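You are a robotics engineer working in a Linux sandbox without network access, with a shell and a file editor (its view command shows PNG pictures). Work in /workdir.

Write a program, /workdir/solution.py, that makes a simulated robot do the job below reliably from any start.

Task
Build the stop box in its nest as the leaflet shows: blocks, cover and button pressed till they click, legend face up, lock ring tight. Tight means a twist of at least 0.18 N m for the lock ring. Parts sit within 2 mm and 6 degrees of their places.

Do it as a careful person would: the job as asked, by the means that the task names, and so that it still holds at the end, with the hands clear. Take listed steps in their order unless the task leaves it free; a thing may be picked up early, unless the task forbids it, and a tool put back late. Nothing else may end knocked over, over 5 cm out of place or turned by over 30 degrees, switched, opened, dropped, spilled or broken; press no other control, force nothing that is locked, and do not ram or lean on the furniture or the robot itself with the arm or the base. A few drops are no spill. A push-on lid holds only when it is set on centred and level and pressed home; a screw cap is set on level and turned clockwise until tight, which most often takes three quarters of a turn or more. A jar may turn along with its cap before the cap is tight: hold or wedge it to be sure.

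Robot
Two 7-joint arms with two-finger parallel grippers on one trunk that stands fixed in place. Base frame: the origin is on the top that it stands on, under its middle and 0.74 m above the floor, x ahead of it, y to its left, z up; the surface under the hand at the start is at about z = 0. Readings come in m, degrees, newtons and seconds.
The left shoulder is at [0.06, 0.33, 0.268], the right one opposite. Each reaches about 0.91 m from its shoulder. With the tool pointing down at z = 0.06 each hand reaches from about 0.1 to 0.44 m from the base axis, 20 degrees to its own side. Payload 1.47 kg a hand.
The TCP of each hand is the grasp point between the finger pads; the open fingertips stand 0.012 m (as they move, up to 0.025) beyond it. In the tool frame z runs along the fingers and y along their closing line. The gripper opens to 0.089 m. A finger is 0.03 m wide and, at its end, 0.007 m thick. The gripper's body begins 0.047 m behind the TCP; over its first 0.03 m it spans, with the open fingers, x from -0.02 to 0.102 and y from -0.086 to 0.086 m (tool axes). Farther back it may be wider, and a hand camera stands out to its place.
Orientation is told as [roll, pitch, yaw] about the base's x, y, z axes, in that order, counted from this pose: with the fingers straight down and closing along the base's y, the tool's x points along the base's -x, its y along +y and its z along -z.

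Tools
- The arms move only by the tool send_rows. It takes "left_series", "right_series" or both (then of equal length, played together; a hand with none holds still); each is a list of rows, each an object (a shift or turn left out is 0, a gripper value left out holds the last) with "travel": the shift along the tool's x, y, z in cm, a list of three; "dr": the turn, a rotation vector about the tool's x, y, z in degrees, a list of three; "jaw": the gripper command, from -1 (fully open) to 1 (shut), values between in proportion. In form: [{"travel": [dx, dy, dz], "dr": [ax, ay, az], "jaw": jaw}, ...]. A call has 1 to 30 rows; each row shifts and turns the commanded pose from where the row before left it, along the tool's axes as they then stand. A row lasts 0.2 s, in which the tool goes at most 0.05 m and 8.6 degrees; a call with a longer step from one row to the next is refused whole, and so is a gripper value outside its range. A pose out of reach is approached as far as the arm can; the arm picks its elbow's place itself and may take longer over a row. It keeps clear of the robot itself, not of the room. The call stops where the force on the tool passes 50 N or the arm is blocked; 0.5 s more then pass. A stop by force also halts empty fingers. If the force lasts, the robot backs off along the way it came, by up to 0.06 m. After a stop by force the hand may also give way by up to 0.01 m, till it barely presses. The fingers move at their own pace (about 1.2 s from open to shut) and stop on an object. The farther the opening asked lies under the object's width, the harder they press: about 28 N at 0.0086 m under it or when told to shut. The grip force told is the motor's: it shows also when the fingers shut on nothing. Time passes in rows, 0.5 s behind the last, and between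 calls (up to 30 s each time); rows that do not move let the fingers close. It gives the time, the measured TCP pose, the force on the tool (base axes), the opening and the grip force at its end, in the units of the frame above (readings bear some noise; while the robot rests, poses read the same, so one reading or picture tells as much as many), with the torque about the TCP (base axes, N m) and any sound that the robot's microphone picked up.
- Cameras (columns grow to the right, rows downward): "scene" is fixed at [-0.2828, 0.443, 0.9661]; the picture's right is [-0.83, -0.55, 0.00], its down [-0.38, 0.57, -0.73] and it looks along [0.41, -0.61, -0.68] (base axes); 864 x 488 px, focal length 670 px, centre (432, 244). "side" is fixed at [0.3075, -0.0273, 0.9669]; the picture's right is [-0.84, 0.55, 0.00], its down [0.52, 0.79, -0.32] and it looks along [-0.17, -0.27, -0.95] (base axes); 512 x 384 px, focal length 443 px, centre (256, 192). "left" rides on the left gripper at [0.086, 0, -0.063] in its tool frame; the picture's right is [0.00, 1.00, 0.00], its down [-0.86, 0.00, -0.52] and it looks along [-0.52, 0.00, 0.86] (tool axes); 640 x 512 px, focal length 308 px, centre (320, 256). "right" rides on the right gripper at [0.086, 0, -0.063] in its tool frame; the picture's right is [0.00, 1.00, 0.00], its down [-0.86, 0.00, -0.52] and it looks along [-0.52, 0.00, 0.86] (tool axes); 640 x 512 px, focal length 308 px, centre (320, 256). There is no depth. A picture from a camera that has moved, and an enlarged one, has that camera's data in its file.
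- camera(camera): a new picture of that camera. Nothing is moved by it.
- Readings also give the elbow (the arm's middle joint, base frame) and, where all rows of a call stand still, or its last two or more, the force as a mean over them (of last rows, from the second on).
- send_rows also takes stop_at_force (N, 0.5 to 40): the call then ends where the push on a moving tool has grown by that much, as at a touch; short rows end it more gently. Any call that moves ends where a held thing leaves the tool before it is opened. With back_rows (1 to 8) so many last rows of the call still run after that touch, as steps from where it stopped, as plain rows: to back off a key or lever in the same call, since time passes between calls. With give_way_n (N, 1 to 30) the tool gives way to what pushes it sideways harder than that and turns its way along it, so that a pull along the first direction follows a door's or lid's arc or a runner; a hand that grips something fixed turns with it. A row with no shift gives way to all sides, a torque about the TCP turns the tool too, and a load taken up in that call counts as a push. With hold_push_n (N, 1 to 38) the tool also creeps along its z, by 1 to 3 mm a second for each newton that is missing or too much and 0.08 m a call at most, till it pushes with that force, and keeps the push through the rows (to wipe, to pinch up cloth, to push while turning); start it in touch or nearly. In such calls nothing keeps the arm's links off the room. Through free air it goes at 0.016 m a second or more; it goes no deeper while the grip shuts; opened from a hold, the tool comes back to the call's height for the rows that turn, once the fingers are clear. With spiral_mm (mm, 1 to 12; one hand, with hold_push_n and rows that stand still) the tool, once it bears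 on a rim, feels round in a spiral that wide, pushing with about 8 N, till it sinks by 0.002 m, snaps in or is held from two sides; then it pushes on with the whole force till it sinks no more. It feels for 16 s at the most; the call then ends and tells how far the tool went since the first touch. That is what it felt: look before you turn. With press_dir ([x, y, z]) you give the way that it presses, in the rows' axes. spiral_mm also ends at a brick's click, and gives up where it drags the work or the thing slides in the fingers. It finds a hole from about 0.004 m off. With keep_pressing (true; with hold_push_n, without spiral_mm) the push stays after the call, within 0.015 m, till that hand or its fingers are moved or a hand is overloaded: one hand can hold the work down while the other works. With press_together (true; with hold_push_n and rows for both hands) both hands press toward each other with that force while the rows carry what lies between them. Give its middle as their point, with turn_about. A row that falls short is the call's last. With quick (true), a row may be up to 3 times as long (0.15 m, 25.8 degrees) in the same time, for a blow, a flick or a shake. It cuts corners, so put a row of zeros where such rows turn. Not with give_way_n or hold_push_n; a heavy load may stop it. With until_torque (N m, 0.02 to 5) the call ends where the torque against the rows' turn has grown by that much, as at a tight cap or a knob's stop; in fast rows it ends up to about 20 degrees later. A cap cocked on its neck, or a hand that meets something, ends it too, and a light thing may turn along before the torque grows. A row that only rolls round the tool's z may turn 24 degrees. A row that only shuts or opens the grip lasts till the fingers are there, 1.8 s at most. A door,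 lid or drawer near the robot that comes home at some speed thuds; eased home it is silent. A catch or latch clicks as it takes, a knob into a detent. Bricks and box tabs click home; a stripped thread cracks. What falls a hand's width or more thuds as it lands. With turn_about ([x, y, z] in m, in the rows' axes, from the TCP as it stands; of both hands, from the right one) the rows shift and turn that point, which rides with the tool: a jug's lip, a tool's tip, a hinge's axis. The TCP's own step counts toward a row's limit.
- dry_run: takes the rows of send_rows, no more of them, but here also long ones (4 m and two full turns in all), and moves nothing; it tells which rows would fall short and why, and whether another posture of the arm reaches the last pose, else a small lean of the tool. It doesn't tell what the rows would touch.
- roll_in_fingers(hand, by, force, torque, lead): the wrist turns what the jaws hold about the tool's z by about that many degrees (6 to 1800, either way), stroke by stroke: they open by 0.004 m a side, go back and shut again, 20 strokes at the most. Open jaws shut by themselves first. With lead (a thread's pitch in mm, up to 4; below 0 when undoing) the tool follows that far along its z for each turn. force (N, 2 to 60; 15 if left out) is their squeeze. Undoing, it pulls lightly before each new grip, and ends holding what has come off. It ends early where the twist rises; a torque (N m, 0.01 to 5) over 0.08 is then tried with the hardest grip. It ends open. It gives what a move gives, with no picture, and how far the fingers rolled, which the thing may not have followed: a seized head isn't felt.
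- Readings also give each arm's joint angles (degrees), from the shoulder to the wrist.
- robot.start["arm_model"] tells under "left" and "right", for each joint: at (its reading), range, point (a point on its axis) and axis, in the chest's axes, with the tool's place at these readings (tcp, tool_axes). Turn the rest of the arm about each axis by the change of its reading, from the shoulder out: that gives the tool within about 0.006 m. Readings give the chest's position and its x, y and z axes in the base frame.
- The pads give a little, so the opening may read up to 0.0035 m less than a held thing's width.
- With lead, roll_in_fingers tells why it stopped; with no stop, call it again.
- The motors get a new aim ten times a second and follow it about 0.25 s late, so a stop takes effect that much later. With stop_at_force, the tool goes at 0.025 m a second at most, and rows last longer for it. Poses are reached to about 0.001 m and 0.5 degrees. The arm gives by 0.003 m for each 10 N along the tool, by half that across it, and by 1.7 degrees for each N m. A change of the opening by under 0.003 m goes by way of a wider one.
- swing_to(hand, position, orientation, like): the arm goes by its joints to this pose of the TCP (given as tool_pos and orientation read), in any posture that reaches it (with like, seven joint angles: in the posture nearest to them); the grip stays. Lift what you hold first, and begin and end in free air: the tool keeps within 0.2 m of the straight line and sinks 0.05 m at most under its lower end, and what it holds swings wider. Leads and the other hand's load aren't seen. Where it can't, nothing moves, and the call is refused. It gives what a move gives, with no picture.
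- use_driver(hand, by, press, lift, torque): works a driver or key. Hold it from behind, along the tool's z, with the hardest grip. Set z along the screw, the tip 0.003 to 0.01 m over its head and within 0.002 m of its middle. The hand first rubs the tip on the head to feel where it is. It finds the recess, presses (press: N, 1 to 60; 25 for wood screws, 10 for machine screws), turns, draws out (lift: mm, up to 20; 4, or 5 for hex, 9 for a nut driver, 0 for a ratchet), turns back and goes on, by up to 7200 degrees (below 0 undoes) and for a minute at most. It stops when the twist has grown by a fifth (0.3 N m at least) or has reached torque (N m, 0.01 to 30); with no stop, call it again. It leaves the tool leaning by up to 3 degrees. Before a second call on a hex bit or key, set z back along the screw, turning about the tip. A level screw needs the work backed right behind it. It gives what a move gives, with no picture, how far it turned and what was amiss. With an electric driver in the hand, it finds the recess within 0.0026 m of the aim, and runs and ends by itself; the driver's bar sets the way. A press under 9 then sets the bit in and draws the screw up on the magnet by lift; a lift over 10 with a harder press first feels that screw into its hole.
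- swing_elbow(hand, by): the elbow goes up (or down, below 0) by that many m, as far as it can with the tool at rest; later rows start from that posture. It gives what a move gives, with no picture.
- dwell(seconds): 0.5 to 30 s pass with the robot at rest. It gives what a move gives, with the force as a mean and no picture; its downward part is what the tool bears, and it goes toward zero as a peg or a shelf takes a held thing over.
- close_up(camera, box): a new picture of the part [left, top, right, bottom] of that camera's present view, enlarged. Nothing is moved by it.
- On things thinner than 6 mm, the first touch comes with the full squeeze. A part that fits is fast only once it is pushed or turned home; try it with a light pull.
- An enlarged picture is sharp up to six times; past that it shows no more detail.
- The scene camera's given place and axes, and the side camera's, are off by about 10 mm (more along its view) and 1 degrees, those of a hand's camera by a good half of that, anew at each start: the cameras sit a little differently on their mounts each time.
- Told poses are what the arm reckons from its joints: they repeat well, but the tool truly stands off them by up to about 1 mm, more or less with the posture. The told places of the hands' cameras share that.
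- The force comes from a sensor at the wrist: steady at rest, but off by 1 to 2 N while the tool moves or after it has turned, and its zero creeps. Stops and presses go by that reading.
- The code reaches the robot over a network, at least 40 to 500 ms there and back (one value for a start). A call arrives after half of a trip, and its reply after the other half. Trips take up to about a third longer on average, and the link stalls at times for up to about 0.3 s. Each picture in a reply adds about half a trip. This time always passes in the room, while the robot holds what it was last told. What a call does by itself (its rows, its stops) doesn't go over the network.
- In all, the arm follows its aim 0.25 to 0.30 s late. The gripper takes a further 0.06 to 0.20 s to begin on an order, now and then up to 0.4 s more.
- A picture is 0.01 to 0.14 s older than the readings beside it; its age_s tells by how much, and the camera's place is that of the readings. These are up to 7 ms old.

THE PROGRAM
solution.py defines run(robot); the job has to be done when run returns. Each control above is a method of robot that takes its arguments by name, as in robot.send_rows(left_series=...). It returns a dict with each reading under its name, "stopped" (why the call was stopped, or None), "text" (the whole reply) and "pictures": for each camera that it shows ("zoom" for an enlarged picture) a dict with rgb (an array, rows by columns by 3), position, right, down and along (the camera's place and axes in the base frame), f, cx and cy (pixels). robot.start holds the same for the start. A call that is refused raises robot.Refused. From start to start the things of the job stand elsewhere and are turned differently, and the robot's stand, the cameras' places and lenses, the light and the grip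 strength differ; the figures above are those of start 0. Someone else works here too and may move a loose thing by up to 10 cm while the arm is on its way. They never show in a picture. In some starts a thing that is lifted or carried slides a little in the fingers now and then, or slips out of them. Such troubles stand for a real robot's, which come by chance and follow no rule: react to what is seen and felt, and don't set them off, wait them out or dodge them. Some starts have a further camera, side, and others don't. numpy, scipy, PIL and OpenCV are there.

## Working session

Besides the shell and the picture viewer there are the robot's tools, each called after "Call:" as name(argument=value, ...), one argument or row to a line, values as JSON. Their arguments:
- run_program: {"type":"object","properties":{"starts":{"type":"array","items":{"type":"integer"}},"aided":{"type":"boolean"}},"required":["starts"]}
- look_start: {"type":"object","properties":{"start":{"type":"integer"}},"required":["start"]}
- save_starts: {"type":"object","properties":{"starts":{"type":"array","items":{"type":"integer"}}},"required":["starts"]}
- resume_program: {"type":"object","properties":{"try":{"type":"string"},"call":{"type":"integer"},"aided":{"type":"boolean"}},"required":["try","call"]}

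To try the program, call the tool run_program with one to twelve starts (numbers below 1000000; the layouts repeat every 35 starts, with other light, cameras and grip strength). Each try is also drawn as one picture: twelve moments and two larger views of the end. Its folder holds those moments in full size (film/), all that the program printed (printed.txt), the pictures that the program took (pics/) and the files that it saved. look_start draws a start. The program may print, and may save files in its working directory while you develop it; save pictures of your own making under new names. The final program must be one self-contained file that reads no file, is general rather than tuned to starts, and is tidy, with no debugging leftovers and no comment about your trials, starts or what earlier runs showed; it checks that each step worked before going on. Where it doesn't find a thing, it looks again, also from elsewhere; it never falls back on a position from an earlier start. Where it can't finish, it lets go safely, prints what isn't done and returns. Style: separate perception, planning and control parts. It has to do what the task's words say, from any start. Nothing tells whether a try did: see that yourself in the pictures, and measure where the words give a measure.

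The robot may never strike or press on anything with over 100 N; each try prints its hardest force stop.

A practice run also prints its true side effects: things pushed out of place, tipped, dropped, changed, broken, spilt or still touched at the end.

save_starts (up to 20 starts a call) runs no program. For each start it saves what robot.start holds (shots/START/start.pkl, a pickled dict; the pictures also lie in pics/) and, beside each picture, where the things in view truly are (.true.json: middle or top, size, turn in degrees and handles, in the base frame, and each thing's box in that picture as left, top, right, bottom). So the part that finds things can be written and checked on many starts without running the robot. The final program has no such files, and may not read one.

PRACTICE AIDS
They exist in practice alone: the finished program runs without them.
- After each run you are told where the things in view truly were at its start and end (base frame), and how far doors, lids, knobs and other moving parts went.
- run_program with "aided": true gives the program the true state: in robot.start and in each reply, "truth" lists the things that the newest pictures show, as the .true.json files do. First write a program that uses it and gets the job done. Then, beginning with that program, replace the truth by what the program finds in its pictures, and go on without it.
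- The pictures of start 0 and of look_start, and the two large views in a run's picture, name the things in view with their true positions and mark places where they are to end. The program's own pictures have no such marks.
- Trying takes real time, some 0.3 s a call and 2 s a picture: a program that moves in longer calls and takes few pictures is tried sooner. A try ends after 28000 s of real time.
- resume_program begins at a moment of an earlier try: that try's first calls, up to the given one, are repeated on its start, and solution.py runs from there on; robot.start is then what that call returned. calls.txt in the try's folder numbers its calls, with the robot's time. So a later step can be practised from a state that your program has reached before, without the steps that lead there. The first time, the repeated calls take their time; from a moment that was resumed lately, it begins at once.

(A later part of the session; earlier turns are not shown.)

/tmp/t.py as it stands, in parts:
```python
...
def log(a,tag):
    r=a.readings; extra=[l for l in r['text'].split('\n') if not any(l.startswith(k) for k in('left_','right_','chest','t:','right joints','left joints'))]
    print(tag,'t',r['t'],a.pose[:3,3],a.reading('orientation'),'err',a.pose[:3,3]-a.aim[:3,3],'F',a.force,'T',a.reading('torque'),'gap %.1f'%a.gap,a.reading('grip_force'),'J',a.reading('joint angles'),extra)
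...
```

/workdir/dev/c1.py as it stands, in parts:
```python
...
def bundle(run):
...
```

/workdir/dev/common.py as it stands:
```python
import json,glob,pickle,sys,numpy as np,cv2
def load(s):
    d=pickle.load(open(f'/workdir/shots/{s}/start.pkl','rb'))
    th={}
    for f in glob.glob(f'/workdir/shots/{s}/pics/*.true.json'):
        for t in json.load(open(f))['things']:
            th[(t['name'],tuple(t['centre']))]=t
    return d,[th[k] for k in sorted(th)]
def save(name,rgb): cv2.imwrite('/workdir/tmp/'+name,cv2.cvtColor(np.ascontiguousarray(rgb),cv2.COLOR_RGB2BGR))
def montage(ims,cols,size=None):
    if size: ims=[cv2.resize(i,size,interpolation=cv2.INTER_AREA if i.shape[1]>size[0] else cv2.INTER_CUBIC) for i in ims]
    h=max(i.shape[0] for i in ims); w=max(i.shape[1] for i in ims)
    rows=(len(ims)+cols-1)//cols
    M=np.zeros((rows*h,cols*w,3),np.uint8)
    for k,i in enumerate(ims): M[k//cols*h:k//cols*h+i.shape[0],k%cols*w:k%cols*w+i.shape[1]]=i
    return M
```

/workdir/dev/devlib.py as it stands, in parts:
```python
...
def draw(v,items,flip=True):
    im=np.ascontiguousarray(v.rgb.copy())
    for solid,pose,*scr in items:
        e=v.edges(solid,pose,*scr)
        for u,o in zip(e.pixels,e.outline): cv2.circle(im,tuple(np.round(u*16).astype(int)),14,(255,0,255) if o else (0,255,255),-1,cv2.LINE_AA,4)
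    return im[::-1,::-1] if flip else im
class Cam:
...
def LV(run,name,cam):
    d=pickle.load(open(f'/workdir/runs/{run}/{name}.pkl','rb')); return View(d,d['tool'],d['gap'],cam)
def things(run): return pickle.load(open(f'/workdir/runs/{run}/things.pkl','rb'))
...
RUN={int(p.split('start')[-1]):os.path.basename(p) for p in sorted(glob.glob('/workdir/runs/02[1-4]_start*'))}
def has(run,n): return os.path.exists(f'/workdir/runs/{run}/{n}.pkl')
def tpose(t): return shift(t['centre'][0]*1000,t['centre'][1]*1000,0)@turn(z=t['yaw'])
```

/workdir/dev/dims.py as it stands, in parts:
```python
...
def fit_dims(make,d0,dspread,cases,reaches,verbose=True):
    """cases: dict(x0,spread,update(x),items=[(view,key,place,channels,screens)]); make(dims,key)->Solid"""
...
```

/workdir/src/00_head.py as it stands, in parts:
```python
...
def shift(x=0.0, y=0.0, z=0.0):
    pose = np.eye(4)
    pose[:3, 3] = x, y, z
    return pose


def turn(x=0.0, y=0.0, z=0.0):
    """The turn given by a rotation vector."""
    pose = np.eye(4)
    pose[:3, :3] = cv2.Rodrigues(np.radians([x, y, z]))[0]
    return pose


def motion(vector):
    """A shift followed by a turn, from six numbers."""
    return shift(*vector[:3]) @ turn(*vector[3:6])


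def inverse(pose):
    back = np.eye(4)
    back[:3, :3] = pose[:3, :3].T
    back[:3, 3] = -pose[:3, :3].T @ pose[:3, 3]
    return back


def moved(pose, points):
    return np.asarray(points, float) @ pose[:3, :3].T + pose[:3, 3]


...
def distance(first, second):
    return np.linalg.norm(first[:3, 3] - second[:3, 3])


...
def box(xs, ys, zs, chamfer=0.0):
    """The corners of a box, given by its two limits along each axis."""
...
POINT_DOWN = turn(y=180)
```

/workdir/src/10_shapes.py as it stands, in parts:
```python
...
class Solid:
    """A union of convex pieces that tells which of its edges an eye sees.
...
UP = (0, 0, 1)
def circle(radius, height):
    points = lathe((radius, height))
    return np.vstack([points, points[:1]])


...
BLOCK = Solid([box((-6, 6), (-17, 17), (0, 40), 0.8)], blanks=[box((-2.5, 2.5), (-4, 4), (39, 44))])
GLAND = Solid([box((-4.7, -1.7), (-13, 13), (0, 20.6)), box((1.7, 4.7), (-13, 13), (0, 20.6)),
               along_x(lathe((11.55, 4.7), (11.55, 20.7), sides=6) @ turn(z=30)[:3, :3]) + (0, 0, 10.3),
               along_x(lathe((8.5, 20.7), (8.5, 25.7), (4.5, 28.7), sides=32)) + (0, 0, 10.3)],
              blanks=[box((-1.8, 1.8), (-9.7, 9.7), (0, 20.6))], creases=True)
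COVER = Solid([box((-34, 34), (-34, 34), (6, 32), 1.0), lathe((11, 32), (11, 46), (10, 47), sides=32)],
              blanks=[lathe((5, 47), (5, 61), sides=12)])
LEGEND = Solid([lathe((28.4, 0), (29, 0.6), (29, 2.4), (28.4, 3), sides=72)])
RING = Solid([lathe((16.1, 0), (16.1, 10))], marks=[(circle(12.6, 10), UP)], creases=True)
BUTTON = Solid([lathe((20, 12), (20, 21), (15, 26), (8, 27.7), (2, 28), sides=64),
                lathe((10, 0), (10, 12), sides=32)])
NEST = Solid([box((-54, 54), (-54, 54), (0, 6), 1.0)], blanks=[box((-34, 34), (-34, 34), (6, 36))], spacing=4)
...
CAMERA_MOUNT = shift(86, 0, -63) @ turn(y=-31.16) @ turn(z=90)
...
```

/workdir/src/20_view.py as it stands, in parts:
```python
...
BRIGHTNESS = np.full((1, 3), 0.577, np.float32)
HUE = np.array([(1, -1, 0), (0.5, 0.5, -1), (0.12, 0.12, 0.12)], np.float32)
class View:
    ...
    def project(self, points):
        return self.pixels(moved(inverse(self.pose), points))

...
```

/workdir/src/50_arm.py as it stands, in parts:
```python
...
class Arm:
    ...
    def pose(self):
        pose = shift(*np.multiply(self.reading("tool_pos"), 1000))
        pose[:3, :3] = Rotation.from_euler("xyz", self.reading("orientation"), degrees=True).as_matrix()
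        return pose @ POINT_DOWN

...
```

```bash
cd /workdir/dev; cat c2.py c3.py c4.py dims.py show.py; ls /workdir/runs | head -80; ls /workdir/runs/021_start0 
```

```text
from devlib import *
from multiprocessing import Pool
def plate(a): return Solid([box((-a,a),(-a,a),(0,6))],blanks=[box((-35,35),(-35,35),(6,36)),box((-40,40),(-40,40),(6,16))],spacing=3)
def one(s):
    run=RUN[s]; cam=Cam(); vs=[LV(run,'n%d'%k,cam) for k in range(5) if has(run,'n%d'%k)]
    B0=tpose([t for t in things(run) if 'box base' in t['name']][0])
    S=plate(55.7)
    M=lambda x:CAMERA_MOUNT@motion(x[:6]); Bf=lambda x:B0@motion([x[6],x[7],0,0,0,x[8]])@np.diag([1+x[9]/55.7,1+x[9]/55.7,1,1])
    x=np.zeros(10)
    for r in (12,10,8,6,4,3,2,1,.7,.5):
        cam.mount=M(x)
        ss=[Sight(v,S,lambda x,v=v:inverse(v.tool@M(x))@Bf(x),HUE) for v in vs]
        x,sh=fit_edges(ss,[5,5,5,1,1,1,2,2,2,1 if len(vs)==5 or has(run,'n4') else .01],[r],x)
    return s,x,np.round(sh,2)
if __name__=='__main__':
    R=Pool(2).map(one,sorted(RUN))
    for r in R: print(*r)
    print(np.median([r[1] for r in R if has(RUN[r[0]],'n4')],axis=0))
from devlib import *
from multiprocessing import Pool
from c2 import plate
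def one(s):
    run=RUN[s]; cam=Cam(); vs=[LV(run,'n%d'%k,cam) for k in range(5) if has(run,'n%d'%k)]
    B0=tpose([t for t in things(run) if 'box base' in t['name']][0])
    S=plate(55.4)
    M=lambda x:CAMERA_MOUNT@motion(x[:6]); Bf=lambda x:B0@motion([x[6],x[7],0,0,0,x[8]])
    x=np.zeros(9)
    for r in (12,10,8,6,4,3,2,1,.7,.5):
        cam.mount=M(x)
        ss=[Sight(v,S,lambda x,v=v:inverse(v.tool@M(x))@Bf(x),HUE) for v in vs]
        x,sh=fit_edges(ss,[5,5,8,1,1,1,2,2,.02],[r],x)
    return s,x
if __name__=='__main__':
    R=dict(Pool(2).map(one,sorted(RUN))); pickle.dump(R,open('bundle.pkl','wb'))
    ims=[]
    for n in ('right_open','right_mid','right_shut'):
        v=LV(RUN[17],n,Cam(CAMERA_MOUNT@motion(R[17][:6]))); print(v.gap,v.focal)
        im=np.clip((v.rgb/255.)**.55*255,0,255).astype(np.uint8); im=cv2.resize(im,None,fx=1.5,fy=1.5,interpolation=cv2.INTER_CUBIC)
        tip=fingertip(v.gap)+1
        for sg in (1,-1):
          for p in box((-15,15),(v.gap/2,v.gap/2+7),(tip-16,tip)):
            u=(v.project(moved(v.tool,p*(1,sg,1)))+.5)*1.5-.5; cv2.circle(im,tuple(np.round(u).astype(int)),2,(255,0,0) if p[0]>0 else (0,0,255),-1)
        ims.append(im)
    save('o.png',montage(ims,2))
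from dims import *
R=pickle.load(open('bundle.pkl','rb'))
def make(d,gap):
    a1,t1,b,dl,a2,t2,s2,tz,slope,p=d
    tip=fingertip(gap)+tz+slope*(gap-44)/44; i=gap/2
    one=[box((-a1,a1),(i+p,i+t1),(tip-45,tip)),box((-b,b),(i+1e-3,i+p),(tip-45,tip-dl)),box((-a2,a2),(i+t1-1,i+t2),(tip-50,tip-s2))]
    bl=[box((-22,22),(i-.5,i+30),(tip-90,tip-38))]
    return Solid(one+[q*(1,-1,1) for q in one],blanks=bl+[q*(1,-1,1) for q in bl],spacing=1)
NONE=Solid([],blanks=[box((0,1),(0,1),(-900,-899))])
def outline(v,S,pose,scr):
    v.fingers=NONE; e=v.edges(S,pose); o=e.outline
    return Edges(e.points[o],e.pixels[o],e.normals[o],e.outline[o],1)
if __name__=='__main__':
  cases=[]
  for s in sorted(RUN):
    if not has(RUN[s],'right_mid'): continue
    cam=Cam(); vs=[LV(RUN[s],n,cam) for n in ('right_open','right_mid','right_shut')]
    def update(x,cam=cam): cam.mount=CAMERA_MOUNT@motion(x)
    cases.append(dict(s=s,x0=R[s][:6],prior=R[s][:6],spread=[1,1,1,.4,.4,.4],update=update,edges=outline,items=[(v,v.gap,lambda x:inverse(CAMERA_MOUNT@motion(x)),BRIGHTNESS,()) for v in vs]))
  d,xs=fit_dims(make,[15,6.3,14,1,12,15,17,-1,0,1.2],[2]*10,cases,[2,1.5,1,.7,.5,.4,.3,.3])
  D=np.array([x-c['prior'] for x,c in zip(xs,cases)]); print(D.mean(0),D.std(0))
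  E=np.array([vec(CAMERA_MOUNT@motion(c['prior'])@inverse(CAMERA_MOUNT@motion(x))) for x,c in zip(xs,cases)]); 
  P=np.array([moved(CAMERA_MOUNT@motion(c['prior'])@inverse(CAMERA_MOUNT@motion(x)),(0,0,80))-(0,0,80) for x,c in zip(xs,cases)])
  print('tool frame',E.mean(0),E.std(0),'at nest',P.mean(0),P.std(0)); print('mean mount',np.mean(xs,0))
  pickle.dump((d,{c['s']:x for c,x in zip(cases,xs)}),open('fingers.pkl','wb'))
  ims=[]
  for v,key,*_ in cases[14]['items']:
    im=np.ascontiguousarray(np.clip((v.rgb/255.)**.55*255,0,255).astype(np.uint8))
    for u in outline(v,make(d,key),v.tool,()).pixels: cv2.circle(im,tuple(np.round(u*16).astype(int)),14,(255,0,0),-1,cv2.LINE_AA,4)
    ims.append(im)
  save('o.png',montage(ims,3))
from devlib import *
from scipy.spatial import cKDTree
def fit_dims(make,d0,dspread,cases,reaches,verbose=True):
    """cases: dict(x0,spread,update(x),items=[(view,key,place,channels,screens)]); make(dims,key)->Solid"""
    d=np.array(d0,float); xs=[np.array(c['x0'],float) for c in cases]; nd=len(d)
    for reach in reaches:
        cache={}
        def solids(key):
            if key not in cache:
                S=make(d,key); P=[make(d+.02*np.eye(nd)[i],key).samples for i in range(nd)]
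                cache[key]=S,[(cKDTree(p[:,:3]),p) for p in P]
            return cache[key]
        H=np.diag(1/np.array(dspread,float)**2); g=-(d-d0)/np.array(dspread,float)**2; back=[]; allm=[]
        for c,x in zip(cases,xs):
            if 'update' in c: c['update'](x)
            A,B,r=[],[],[]
            for v,key,place,ch,scr in c['items']:
                S,P=solids(key); T=place(x); pose=v.pose@T
                e=c.get('edges',lambda v,S,pose,scr:v.edges(S,pose,scr))(v,S,pose,scr)
                if len(e.points)<8: continue
                sc=v.scale(moved(pose,S.middle)); off,found=find_edges(v,e,reach*sc,ch)
                f=lambda T,p:((v.pixels(moved(T,p))-e.pixels)*e.normals).sum(1)/sc
                m=off/sc; tol=max(reach/3,.1); w=found/np.sqrt(1+(m/tol)**2)/tol*.3
                A.append(np.array([f(place(x+1e-3*u),e.points)/1e-3 for u in np.eye(len(x))]).T*w[:,None])
                D=np.array([f(T,p[t.query(e.points)[1],:3])/.02 for t,p in P]).T; D[np.abs(D)>3]=0
                B.append(D*w[:,None]); r.append(m*w); allm.append(np.where(found,m,9))
            A,B,r=np.vstack(A),np.vstack(B),np.concatenate(r); W=1/np.array(c['spread'],float)**2
            Ai=np.linalg.inv(A.T@A+np.diag(W)); ga=A.T@r-W*(x-c.get('prior',0)); AB=A.T@B
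            H+=B.T@B-AB.T@Ai@AB; g+=B.T@r-AB.T@Ai@ga; back.append((Ai,ga,AB))
        dd=np.linalg.solve(H,g); d+=dd
        for x,(Ai,ga,AB) in zip(xs,back): x+=Ai@(ga-AB@dd)
        m=np.abs(np.concatenate(allm))
        if verbose: print(reach,d,'median miss %.3f within .2: %.2f'%(np.median(m),np.mean(m<.2)))
    if verbose: print('sigma',np.sqrt(np.diag(np.linalg.inv(H))))
    for c,x in zip(cases,xs):
        if 'update' in c: c['update'](x)
    return d,xs
import sys
from common import *
run=sys.argv[1]; cols=int(sys.argv[2])
ims=[pickle.load(open(f'/workdir/runs/{run}/{n}.pkl','rb'))['rgb'][::-1,::-1] for n in sys.argv[3:]]
save('o.png',montage(ims,cols,(480,384)))
003_start0
004_start0
005_start0
006_start0
007_start0
008_start0
009_start0
010_start0
011_start0
012_start0
013_start0
014_start0
015_start0
016_start0
017_start0
018_start0
019_start0
020_start0
021_start0
021_start14
021_start27
021_start31
022_start1
022_start10
022_start11
022_start12
022_start2
022_start3
022_start4
022_start5
022_start6
022_start7
022_start8
022_start9
023_start13
023_start15
023_start16
023_start17
023_start18
023_start19
023_start20
023_start21
023_start22
023_start23
024_start24
024_start25
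024_start26
024_start28
024_start29
024_start30
024_start32
024_start33
024_start34
calls.txt
film
film.png
left_first.pkl
left_open.pkl
left_park.pkl
left_shut.pkl
n0.pkl
n1.pkl
n2.pkl
n3.pkl
pics
printed.txt
right_open.pkl
right_shut.pkl
s0.pkl
s1.pkl
s2.pkl
s3.pkl
s4.pkl
s5.pkl
solution.py
things.pkl
```

View /workdir/start0/pics/000_scene.png

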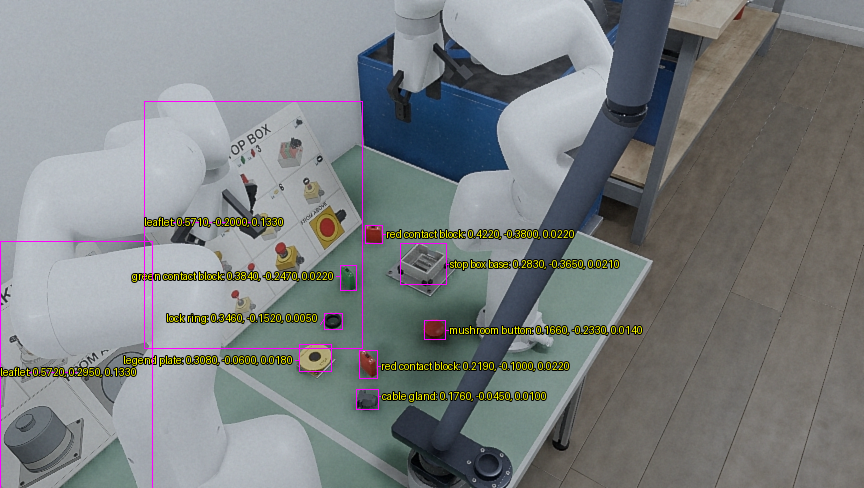

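```bash
cd /workdir/dev; cat > v1.py <<'E'
from devlib import *
import sys
ims=[LV(RUN[int(s)],n,Cam()).rgb[::-1,::-1] for s in sys.argv[1].split(',') for n in sys.argv[2].split(',')]
save('o.png',montage(ims,int(sys.argv[3])))
E
python3 v1.py 3,23 s2,s3,s5 3; python3 -c "
from devlib import *
for t in things(RUN[3]): print({k:v for k,v in t.items() if k not in ('box',)})
"
```

```text
{'name': 'cable gland', 'centre': [0.406, 0.225, 0.01], 'size': [0.034, 0.026, 0.021], 'yaw': -121.0, 'tilt': 0, 'foot_top_z': [0.0, 0.021]}
{'name': 'legend plate', 'centre': [0.308, 0.19, 0.018], 'size': [0.058, 0.058, 0.003], 'yaw': -90.0, 'tilt': 0, 'foot_top_z': [0.016, 0.019]}
{'name': 'stop box cover', 'centre': [0.288, -0.302, 0.031], 'size': [0.068, 0.068, 0.061], 'yaw': -66.0, 'tilt': 0, 'foot_top_z': [0.0, 0.061]}
{'name': 'lock ring', 'centre': [0.315, -0.003, 0.005], 'size': [0.033, 0.033, 0.01], 'yaw': -58.0, 'tilt': 0, 'foot_top_z': [0.0, 0.01]}
{'name': 'mushroom button', 'centre': [0.154, -0.127, 0.014], 'size': [0.04, 0.04, 0.028], 'yaw': 129.0, 'tilt': 0, 'foot_top_z': [0.0, 0.028]}
{'name': 'red contact block', 'centre': [0.416, -0.138, 0.022], 'size': [0.012, 0.034, 0.044], 'yaw': -142.0, 'tilt': 0, 'foot_top_z': [0.0, 0.044]}
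{'name': 'green contact block', 'centre': [0.19, 0.045, 0.022], 'size': [0.012, 0.034, 0.044], 'yaw': 174.0, 'tilt': 0, 'foot_top_z': [0.0, 0.044]}
{'name': 'red contact block', 'centre': [0.252, 0.154, 0.022], 'size': [0.012, 0.034, 0.044], 'yaw': -20.0, 'tilt': 0, 'foot_top_z': [0.0, 0.044]}
{'name': 'leaflet', 'centre': [0.559, -0.116, 0.133], 'size': [0.42, 0.193, 0.265], 'yaw': -91.0, 'tilt': 0, 'foot_top_z': [0.0, 0.265]}
{'name': 'stop box base', 'centre': [0.283, -0.115, 0.021], 'size': [0.068, 0.068, 0.03], 'yaw': -90.0, 'tilt': 0, 'foot_top_z': [0.006, 0.036]}
{'name': 'safety goggles', 'centre': [0.468, -0.63, 0.257], 'size': [0.164, 0.159, 0.076], 'yaw': -80.0, 'tilt': 1, 'foot_top_z': [0.219, 0.296]}
{'name': 'worn brake disc', 'centre': [0.233, 0.34, 0.008], 'size': [0.056, 0.056, 0.016], 'yaw': -80.0, 'tilt': 0, 'foot_top_z': [0.0, 0.016]}
{'name': 'joint cover', 'centre': [0.273, 0.475, 0.083], 'size': [0.105, 0.105, 0.078], 'yaw': -90.0, 'tilt': 0, 'foot_top_z': [0.044, 0.122]}
{'name': 'leaflet', 'centre': [0.572, 0.545, 0.133], 'size': [0.42, 0.193, 0.265], 'yaw': -90.0, 'tilt': 0, 'foot_top_z': [0.0, 0.265]}
{'name': 'top tool cabinet drawer', 'centre': [0.366, -0.78, 0.123], 'handles': [[0.206, -0.78, 0.172]], 'moves': 'slides', 'axis': [-1.0, 0.0, 0.0], 'now': 0.0, 'shut_open': [0.0, 0.375]}
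{'name': 'second tool cabinet drawer', 'centre': [0.366, -0.78, 0.015], 'handles': [[0.206, -0.78, 0.064]], 'moves': 'slides', 'axis': [-1.0, 0.0, 0.0], 'now': 0.0, 'shut_open': [0.0, 0.375]}
```

View /workdir/tmp/o.png

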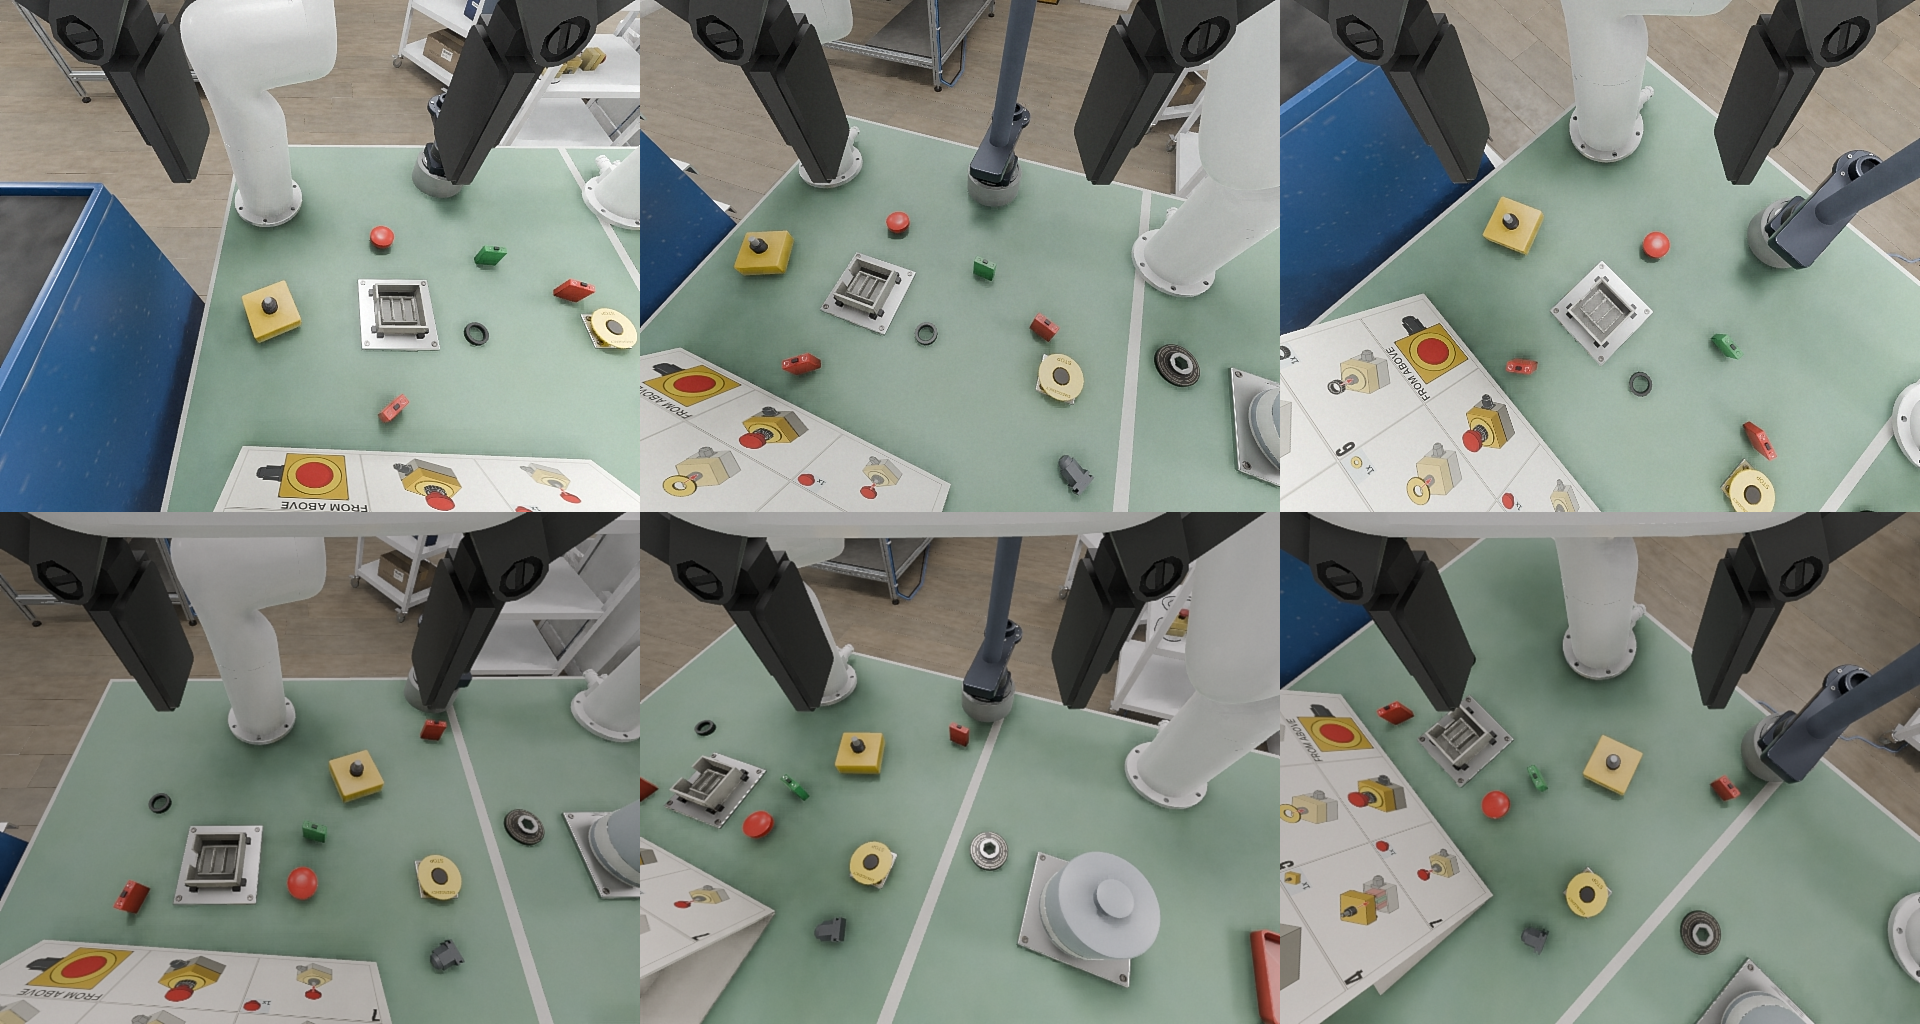

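```bash
cd /workdir/dev; cat >> devlib.py <<'E'
BUNDLE=pickle.load(open('/workdir/dev/bundle.pkl','rb'))
def truecam(s): return Cam(CAMERA_MOUNT@motion(BUNDLE[s][:6]))
def true_parts(s):
    out=[]
    for t in things(RUN[s]):
        n=t['name']
        for key,name,solid in (('red contact','red block',BLOCK),('green contact','green block',BLOCK),('gland','gland',GLAND),('box cover','cover',COVER),('legend','legend',LEGEND),('lock ring','ring',RING),('mushroom','button',BUTTON),('box base','nest',NEST)):
            if key in n:
                T=tpose(t)
                if name=='gland': T=T@shift(-12,0,0)
                if name=='legend': T[2,3]=16
                if name=='cover': T[2,3]=0
                if not any(o[0]==name and distance(o[2],T)<8 for o in out): out.append((name,solid,T))
    return out
E
cat > k1.py <<'E'
from devlib import *
import matplotlib
E
python3 k1.py 2>&1 | tail -1
cat > k1.py <<'E'
from devlib import *
from collections import defaultdict
def sil(v,solid,T):
    m=np.zeros(v.rgb.shape[:2],np.uint8)
    for p in solid.pieces:
        cv2.fillConvexPoly(m,cv2.convexHull(np.round(v.project(moved(T,p))*16).astype(np.int32)),1,8,4)
    return m
D=defaultdict(list); tabs=[]
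for s in sorted(RUN):
    cam=truecam(s); row=[]
    for n in ('s2','s3','s5'):
        v=LV(RUN[s],n,cam); L=np.log(v.smooth+8); c=np.stack([L[...,0]-L[...,1],L[...,2]-L[...,1],L[...,1]],-1)
        g=(c[...,0]+c[...,1]<-.25)&(c[...,0]<-.12)&(c[...,1]<-.05)&(c[...,0]>-.5)
        tab=np.median(c[g],0); row.append(tab); c=c-tab
        fm=cv2.dilate(sil(v,v.fingers,v.tool),np.ones((15,15),np.uint8))
        allm=np.zeros_like(fm)
        for name,solid,T in true_parts(s):
            m=sil(v,solid,T); allm|=m; m=cv2.erode(m,np.ones((5,5),np.uint8))&~fm
            if m.sum()>30: D[name].append(c[m>0][::3])
        near=cv2.dilate(allm,np.ones((25,25),np.uint8))&~cv2.dilate(allm,np.ones((7,7),np.uint8))&~fm
        D['near'].append(c[near>0][::10])
    tabs.append(row)
tabs=np.array(tabs); print(tabs.mean(1).min(0),tabs.mean(1).max(0),tabs.std(1).max(0))
im=np.full((800,1100,3),255,np.uint8)
cols=dict(zip(['near','nest','red block','button','green block','cover','legend','gland','ring'],[(120,200,160),(170,170,170),(255,0,0),(255,0,255),(0,130,0),(230,180,0),(200,100,0),(0,0,255),(0,0,0)]))
for k,col in cols.items():
    P=np.vstack(D[k]); print(k,np.percentile(P,[2,25,50,75,98],axis=0).T.round(2).tolist())
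    P=P[np.random.permutation(len(P))[:6000]]
    for u,w,l in P: cv2.circle(im,(int(400+u*330),int(200-w*400)),0,col,-1)
for t in np.arange(-1,2.1,.25): cv2.line(im,(int(400+t*330),0),(int(400+t*330),800),(220,220,220) if t else (0,0,0)); cv2.line(im,(0,int(200+t*400)),(1100,int(200+t*400)),(220,220,220) if t else (0,0,0))
save('o.png',im)
E
python3 k1.py
```

```text
ModuleNotFoundError: No module named 'matplotlib'
[-0.25 -0.3   4.73] [-0.13 -0.06  5.08] [0.01 0.01 0.07]
near [[-0.04, -0.0, 0.02, 0.04, 0.08], [-0.05, -0.01, 0.01, 0.03, 0.07], [-0.35, -0.03, 0.07, 0.17, 0.31]]
nest [[0.13, 0.16, 0.17, 0.18, 0.21], [0.03, 0.07, 0.09, 0.11, 0.15], [-1.04, -0.28, -0.04, 0.17, 0.52]]
red block [[0.38, 0.7, 0.87, 1.04, 1.26], [-0.35, -0.16, -0.07, 0.03, 0.1], [-1.37, -1.0, -0.72, -0.39, 0.04]]
button [[0.46, 0.82, 0.99, 1.1, 1.26], [-0.23, -0.08, -0.04, 0.02, 0.09], [-1.18, -0.7, -0.51, -0.31, 0.1]]
green block [[-0.7, -0.54, -0.35, -0.2, -0.02], [-0.47, -0.39, -0.27, -0.17, -0.03], [-0.74, -0.39, -0.22, -0.03, 0.23]]
cover [[0.17, 0.27, 0.29, 0.31, 0.35], [-1.51, -0.54, -0.36, -0.21, 0.1], [-0.95, -0.05, 0.15, 0.25, 0.41]]
legend [[0.19, 0.22, 0.24, 0.26, 0.29], [-0.42, -0.25, -0.17, -0.08, 0.12], [-0.69, 0.18, 0.3, 0.37, 0.49]]
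gland [[-0.0, 0.11, 0.14, 0.15, 0.17], [0.01, 0.12, 0.14, 0.15, 0.17], [-1.13, -0.58, -0.35, -0.18, 0.09]]
ring [[-0.06, -0.01, 0.03, 0.09, 0.15], [-0.05, -0.0, 0.03, 0.07, 0.11], [-1.58, -0.91, -0.66, -0.41, -0.02]]
```

View /workdir/tmp/o.png

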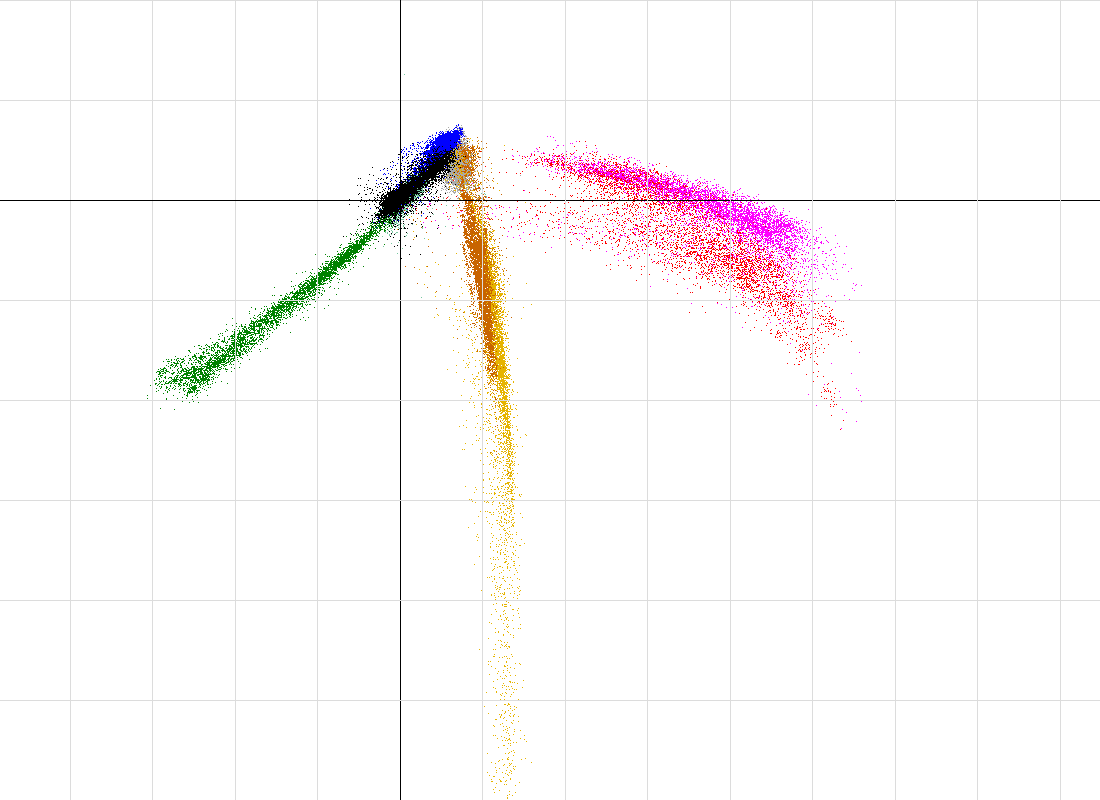

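```bash
cd /workdir/dev; python3 v1.py 3,23 n0,n1,n2 3
```

```text
(no output)
```

View /workdir/tmp/o.png

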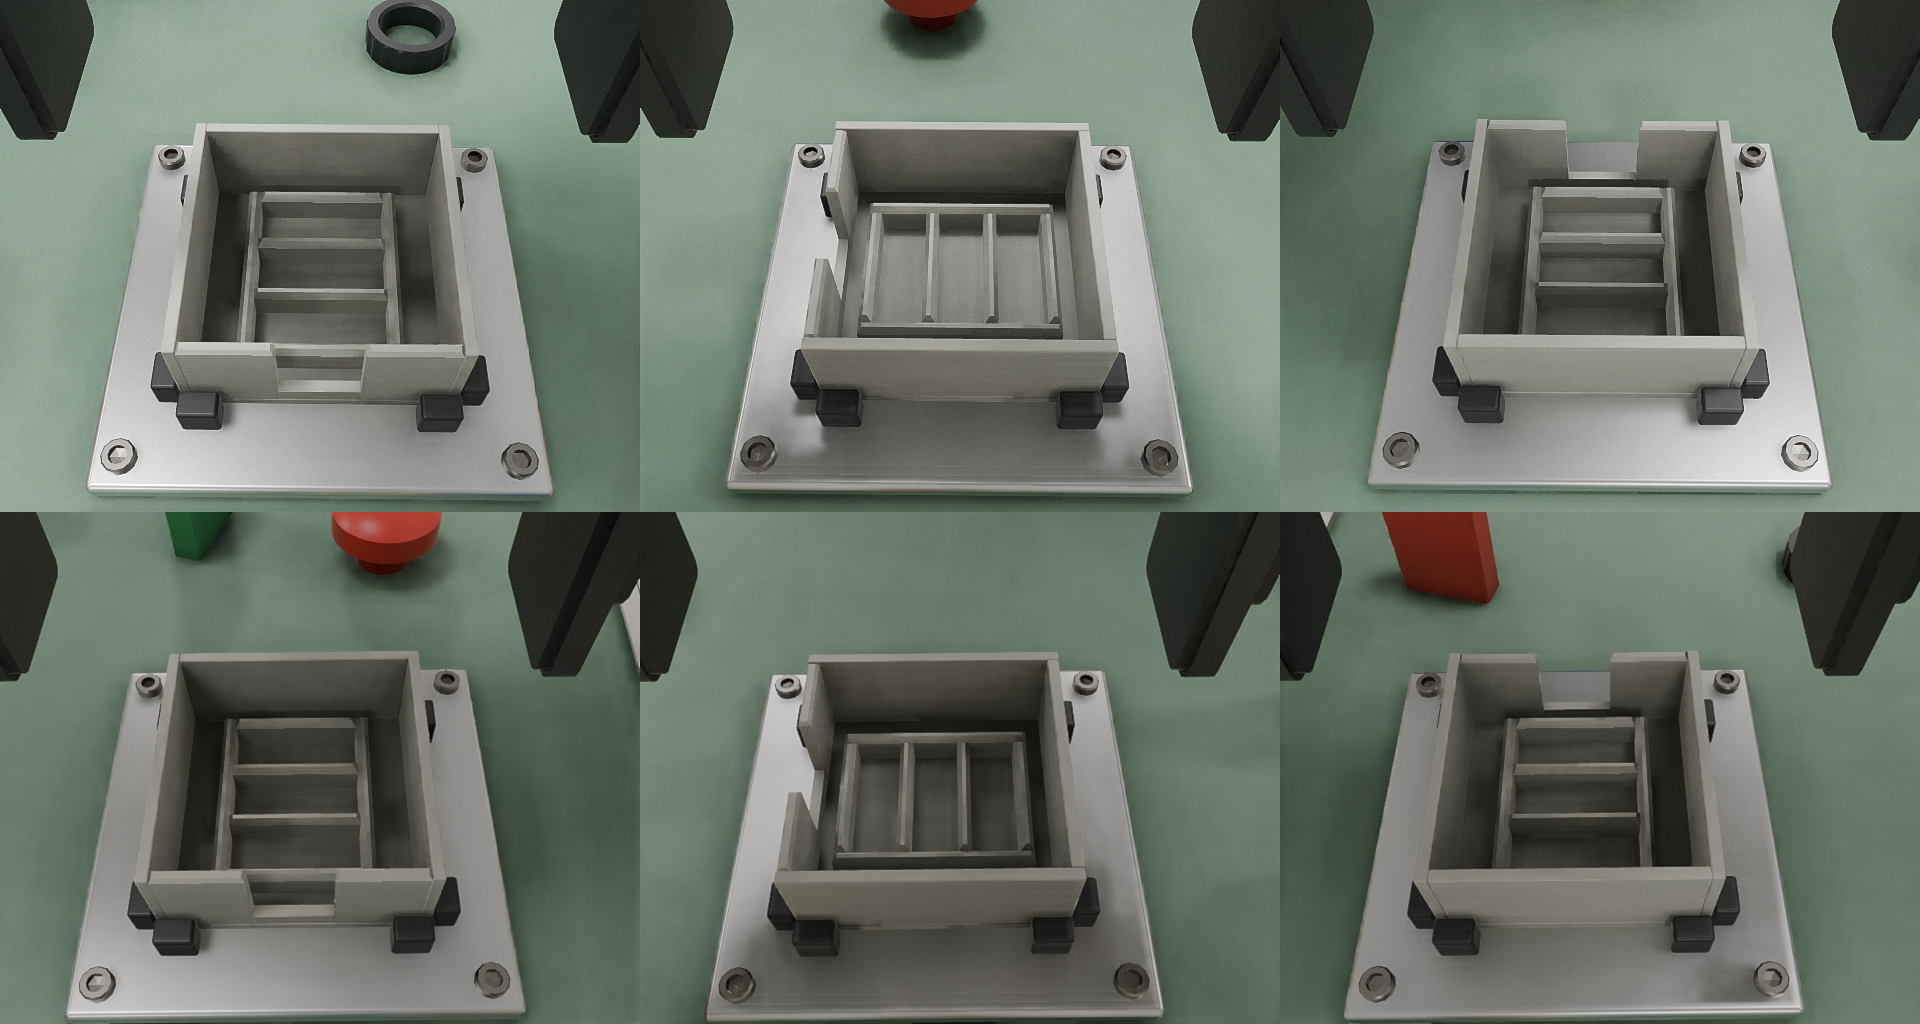

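```bash
cd /workdir/dev; cat > c5.py <<'E'
from dims import *
def rim(inner,outer):
    marks=[]
    for angle in (0,90,180,270):
        wall=turn(z=angle)
        for a,b in ((-28,-13),(13,28)):
            marks.append((moved(wall,[(inner,a,36),(inner,b,36)]),UP))
            marks.append((moved(wall,[(outer,a,36),(outer,b,36)]),moved(wall,(-.93,0,-.37))))
    return marks
def make(d,key):
    A,c,cb,inner,outer=d
    if key=='plate':
        P=np.vstack([box((-A,A),(-A,A),(cb,6-c)),box((c-A,A-c),(c-A,A-c),(6,6)),box((cb-A,A-cb),(cb-A,A-cb),(0,0))])
        return Solid([P],blanks=[box((-35,35),(-35,35),(6,36)),box((-40,40),(-40,40),(6,16))],spacing=3)
    return Solid([],blanks=[box((-30,30),(-30,30),(6,7))],marks=rim(inner,outer),spacing=2)
cases=[]
for s in sorted(RUN)[::2]:
    run=RUN[s]; cam=Cam(); vs=[LV(run,'n%d'%k,cam) for k in range(5) if has(run,'n%d'%k)]
    B0=tpose([t for t in things(run) if 'box base' in t['name']][0])
    M=lambda x:CAMERA_MOUNT@motion(x[:6]); Bf=lambda x,B0=B0:B0@motion([x[6],x[7],0,0,0,x[8]])
    def update(x,cam=cam): cam.mount=M(x)
    items=[(v,'plate',lambda x,v=v,Bf=Bf:inverse(v.tool@M(x))@Bf(x),HUE,()) for v in vs]
    items+=[(v,'rim',lambda x,v=v,Bf=Bf:inverse(v.tool@M(x))@Bf(x)@motion([x[9],x[10],0,0,0,x[11]]),BRIGHTNESS,()) for v in vs]
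    cases.append(dict(s=s,x0=np.r_[BUNDLE[s],0,0,0],spread=[5,5,8,1,1,1,2,2,.05,1,1,1],update=update,items=items))
d,xs=fit_dims(make,[56,1,.5,31,34],[1,.5,.5,1,1],cases,[1.2,1,.7,.5,.4,.3,.3])
for c,x in zip(cases,xs): print(c['s'],x[:9]-BUNDLE[c['s']],x[6:])
ims=[]
c=cases[3]; x=xs[3]
for k in (0,1):
    v=c['items'][k][0]; n=len(c['items'])//2
    ims.append(cv2.resize(draw(v,[(make(d,'plate'),v.pose@c['items'][k][2](x)),(make(d,'rim'),v.pose@c['items'][n+k][2](x))]),None,fx=1.5,fy=1.5))
save('o.png',montage(ims,2))
E
time python3 c5.py
```

```text
1.2 [55.56  0.27  1.65 31.17 34.18] median miss 0.295 within .2: 0.34
1 [55.45  0.03  2.24 31.23 34.29] median miss 0.153 within .2: 0.59
0.7 [55.4   0.01  2.67 31.22 34.27] median miss 0.134 within .2: 0.65
0.5 [55.28 -0.04  2.81 31.17 34.19] median miss 0.125 within .2: 0.67
0.4 [54.95 -0.37  1.62 31.17 34.2 ] median miss 0.118 within .2: 0.68
0.3 [54.87 -0.45  1.45 31.17 34.18] median miss 0.113 within .2: 0.69
0.3 [54.81 -0.49  1.33 31.16 34.17] median miss 0.111 within .2: 0.69
sigma [0.06 0.06 0.29 0.02 0.04]
0 [-0.3  -0.37  0.25 -0.11  0.09  0.07  0.   -0.   -0.  ] [ 0.32  0.45 -0.    0.02 -0.55 -0.05]
2 [ 0.13  0.45  0.69 -0.01 -0.04  0.02 -0.    0.02 -0.  ] [-0.23 -0.72 -0.    0.1  -0.18 -0.1 ]
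4 [ 0.12 -0.26  0.38 -0.04 -0.03 -0.    0.   -0.06  0.  ] [-0.02  0.22  0.   -0.12 -0.3  -0.08]
6 [ 0.4  -0.85  0.18 -0.14 -0.07 -0.03  0.09 -0.06 -0.  ] [-0.04 -0.34 -0.    0.02 -0.11 -0.19]
8 [ 0.21  1.28  0.87  0.28 -0.06 -0.01  0.01  0.05  0.  ] [-0.12 -0.04  0.   -0.03 -0.32 -0.11]
10 [-0.05  1.16  0.65  0.25  0.    0.02  0.01  0.01 -0.  ] [-0.5   0.47 -0.   -0.07 -0.41 -0.01]
12 [-0.08 -1.33 -0.11 -0.3  -0.03  0.06 -0.22  0.11  0.  ] [-0.34  0.86  0.   -0.23 -0.34 -0.25]
14 [ 1.16  0.99  0.75  0.14 -0.36 -0.19  0.01 -0.02  0.  ] [-0.18 -0.07  0.   -0.02 -0.21  0.03]
16 [ 0.18 -0.64  0.14 -0.12 -0.05 -0.03 -0.01  0.03 -0.  ] [-0.13  0.09 -0.    0.03 -0.25 -0.05]
18 [ 0.14  1.03  1.08  0.18 -0.05  0.02  0.02 -0.03 -0.  ] [-0.3   0.65 -0.    0.04 -0.41 -0.11]
20 [-0.99 -1.27  0.11 -0.28  0.23  0.04 -0.23 -0.12  0.  ] [-1.5  -0.85  0.    0.46 -0.4   0.24]
22 [-0.22  1.09  1.05  0.13  0.05  0.04  0.03 -0.09 -0.  ] [-0.55  0.32 -0.    0.27 -0.46  0.08]
24 [-0.24  1.83  0.74  0.36  0.05  0.03  0.02 -0.02  0.  ] [-0.08 -0.22  0.    0.13 -0.27  0.  ]
26 [-0.07  1.31  0.93  0.2   0.01  0.04 -0.01 -0.06  0.  ] [-0.14  0.49 -0.   -0.02 -0.36 -0.05]
28 [ 0.31 -0.2  -0.03 -0.   -0.06 -0.04  0.09 -0.   -0.  ] [ 0.09  0.01 -0.   -0.01 -0.29 -0.09]
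30 [ 0.86 -0.26 -0.2  -0.01 -0.26 -0.01  0.19  0.07  0.  ] [-0.6  -0.55  0.    0.19  0.21 -0.19]
32 [ 0.4  -0.38  0.3  -0.05 -0.08 -0.01  0.08 -0.05 -0.  ] [ 0.01 -0.13 -0.   -0.01 -0.25 -0.12]
34 [ 0.14 -0.03  0.34 -0.   -0.07  0.03 -0.08  0.08 -0.  ] [-0.52  0.45 -0.   -0.12 -0.34 -0.17]
real	0m3.825s
user	0m3.524s
sys	0m0.461s
```

```bash
cd /workdir/dev; ls ../shots | tr '\n' ' '; cat > h1.py <<'E'
from devlib import *
def proj(p,P):
    R=np.column_stack([p['right'],p['down'],p['along']]); q=(np.asarray(P)-np.array(p['position'])*1000)@R
    return np.array([p['cx'],p['cy']])+p['f']*q[:,:2]/q[:,2:]
def wire(im,f,C,col):
    u=f(C)
    for i in range(8):
        for b in (1,2,4):
            if not i&b: cv2.line(im,tuple(np.round(u[i]).astype(int)),tuple(np.round(u[i|b]).astype(int)),col,1,cv2.LINE_AA)
ims=[]
for s in (0,1,2,3,5,7):
    d,_=load(s)
    for cam,side in (('scene','right'),):
        p=d['pictures'][cam]
        T=shift(*np.multiply(d[side+'_tool_pos'],1000)); T[:3,:3]=Rotation.from_euler('xyz',d[side+'_orientation'],degrees=True).as_matrix(); T=T@POINT_DOWN
        c=proj(p,moved(T,[(20,0,-80)]))[0]; o=np.round(c-80).astype(int)
        M=np.float32([[4,0,-4*o[0]],[0,4,-4*o[1]]]); im=cv2.warpAffine(np.clip((p['rgb']/255.)**.7*255,0,255).astype(np.uint8),M,(640,640),flags=cv2.INTER_CUBIC)
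        f=lambda C:(proj(p,moved(T,C))-.5-o)*4
        wire(im,f,box((-20,20),(-86,86),(-77,-47)),(255,0,0)); wire(im,f,box((60,102),(-25,25),(-100,-47)),(0,255,0)); wire(im,f,box((-38,38),(-50,50),(-170,-77)),(255,255,0))
        for sg in (1,-1): wire(im,f,box((-17,17),(44*sg,57*sg),(-47,11)),(0,255,255))
        ims.append(im)
save('o.png',montage(ims,3))
E
python3 h1.py
```

```text
0 1 10 11 12 13 14 15 16 17 18 19 2 20 21 22 23 24 25 26 27 28 29 3 30 31 32 33 34 4 5 6 7 8 9 
```

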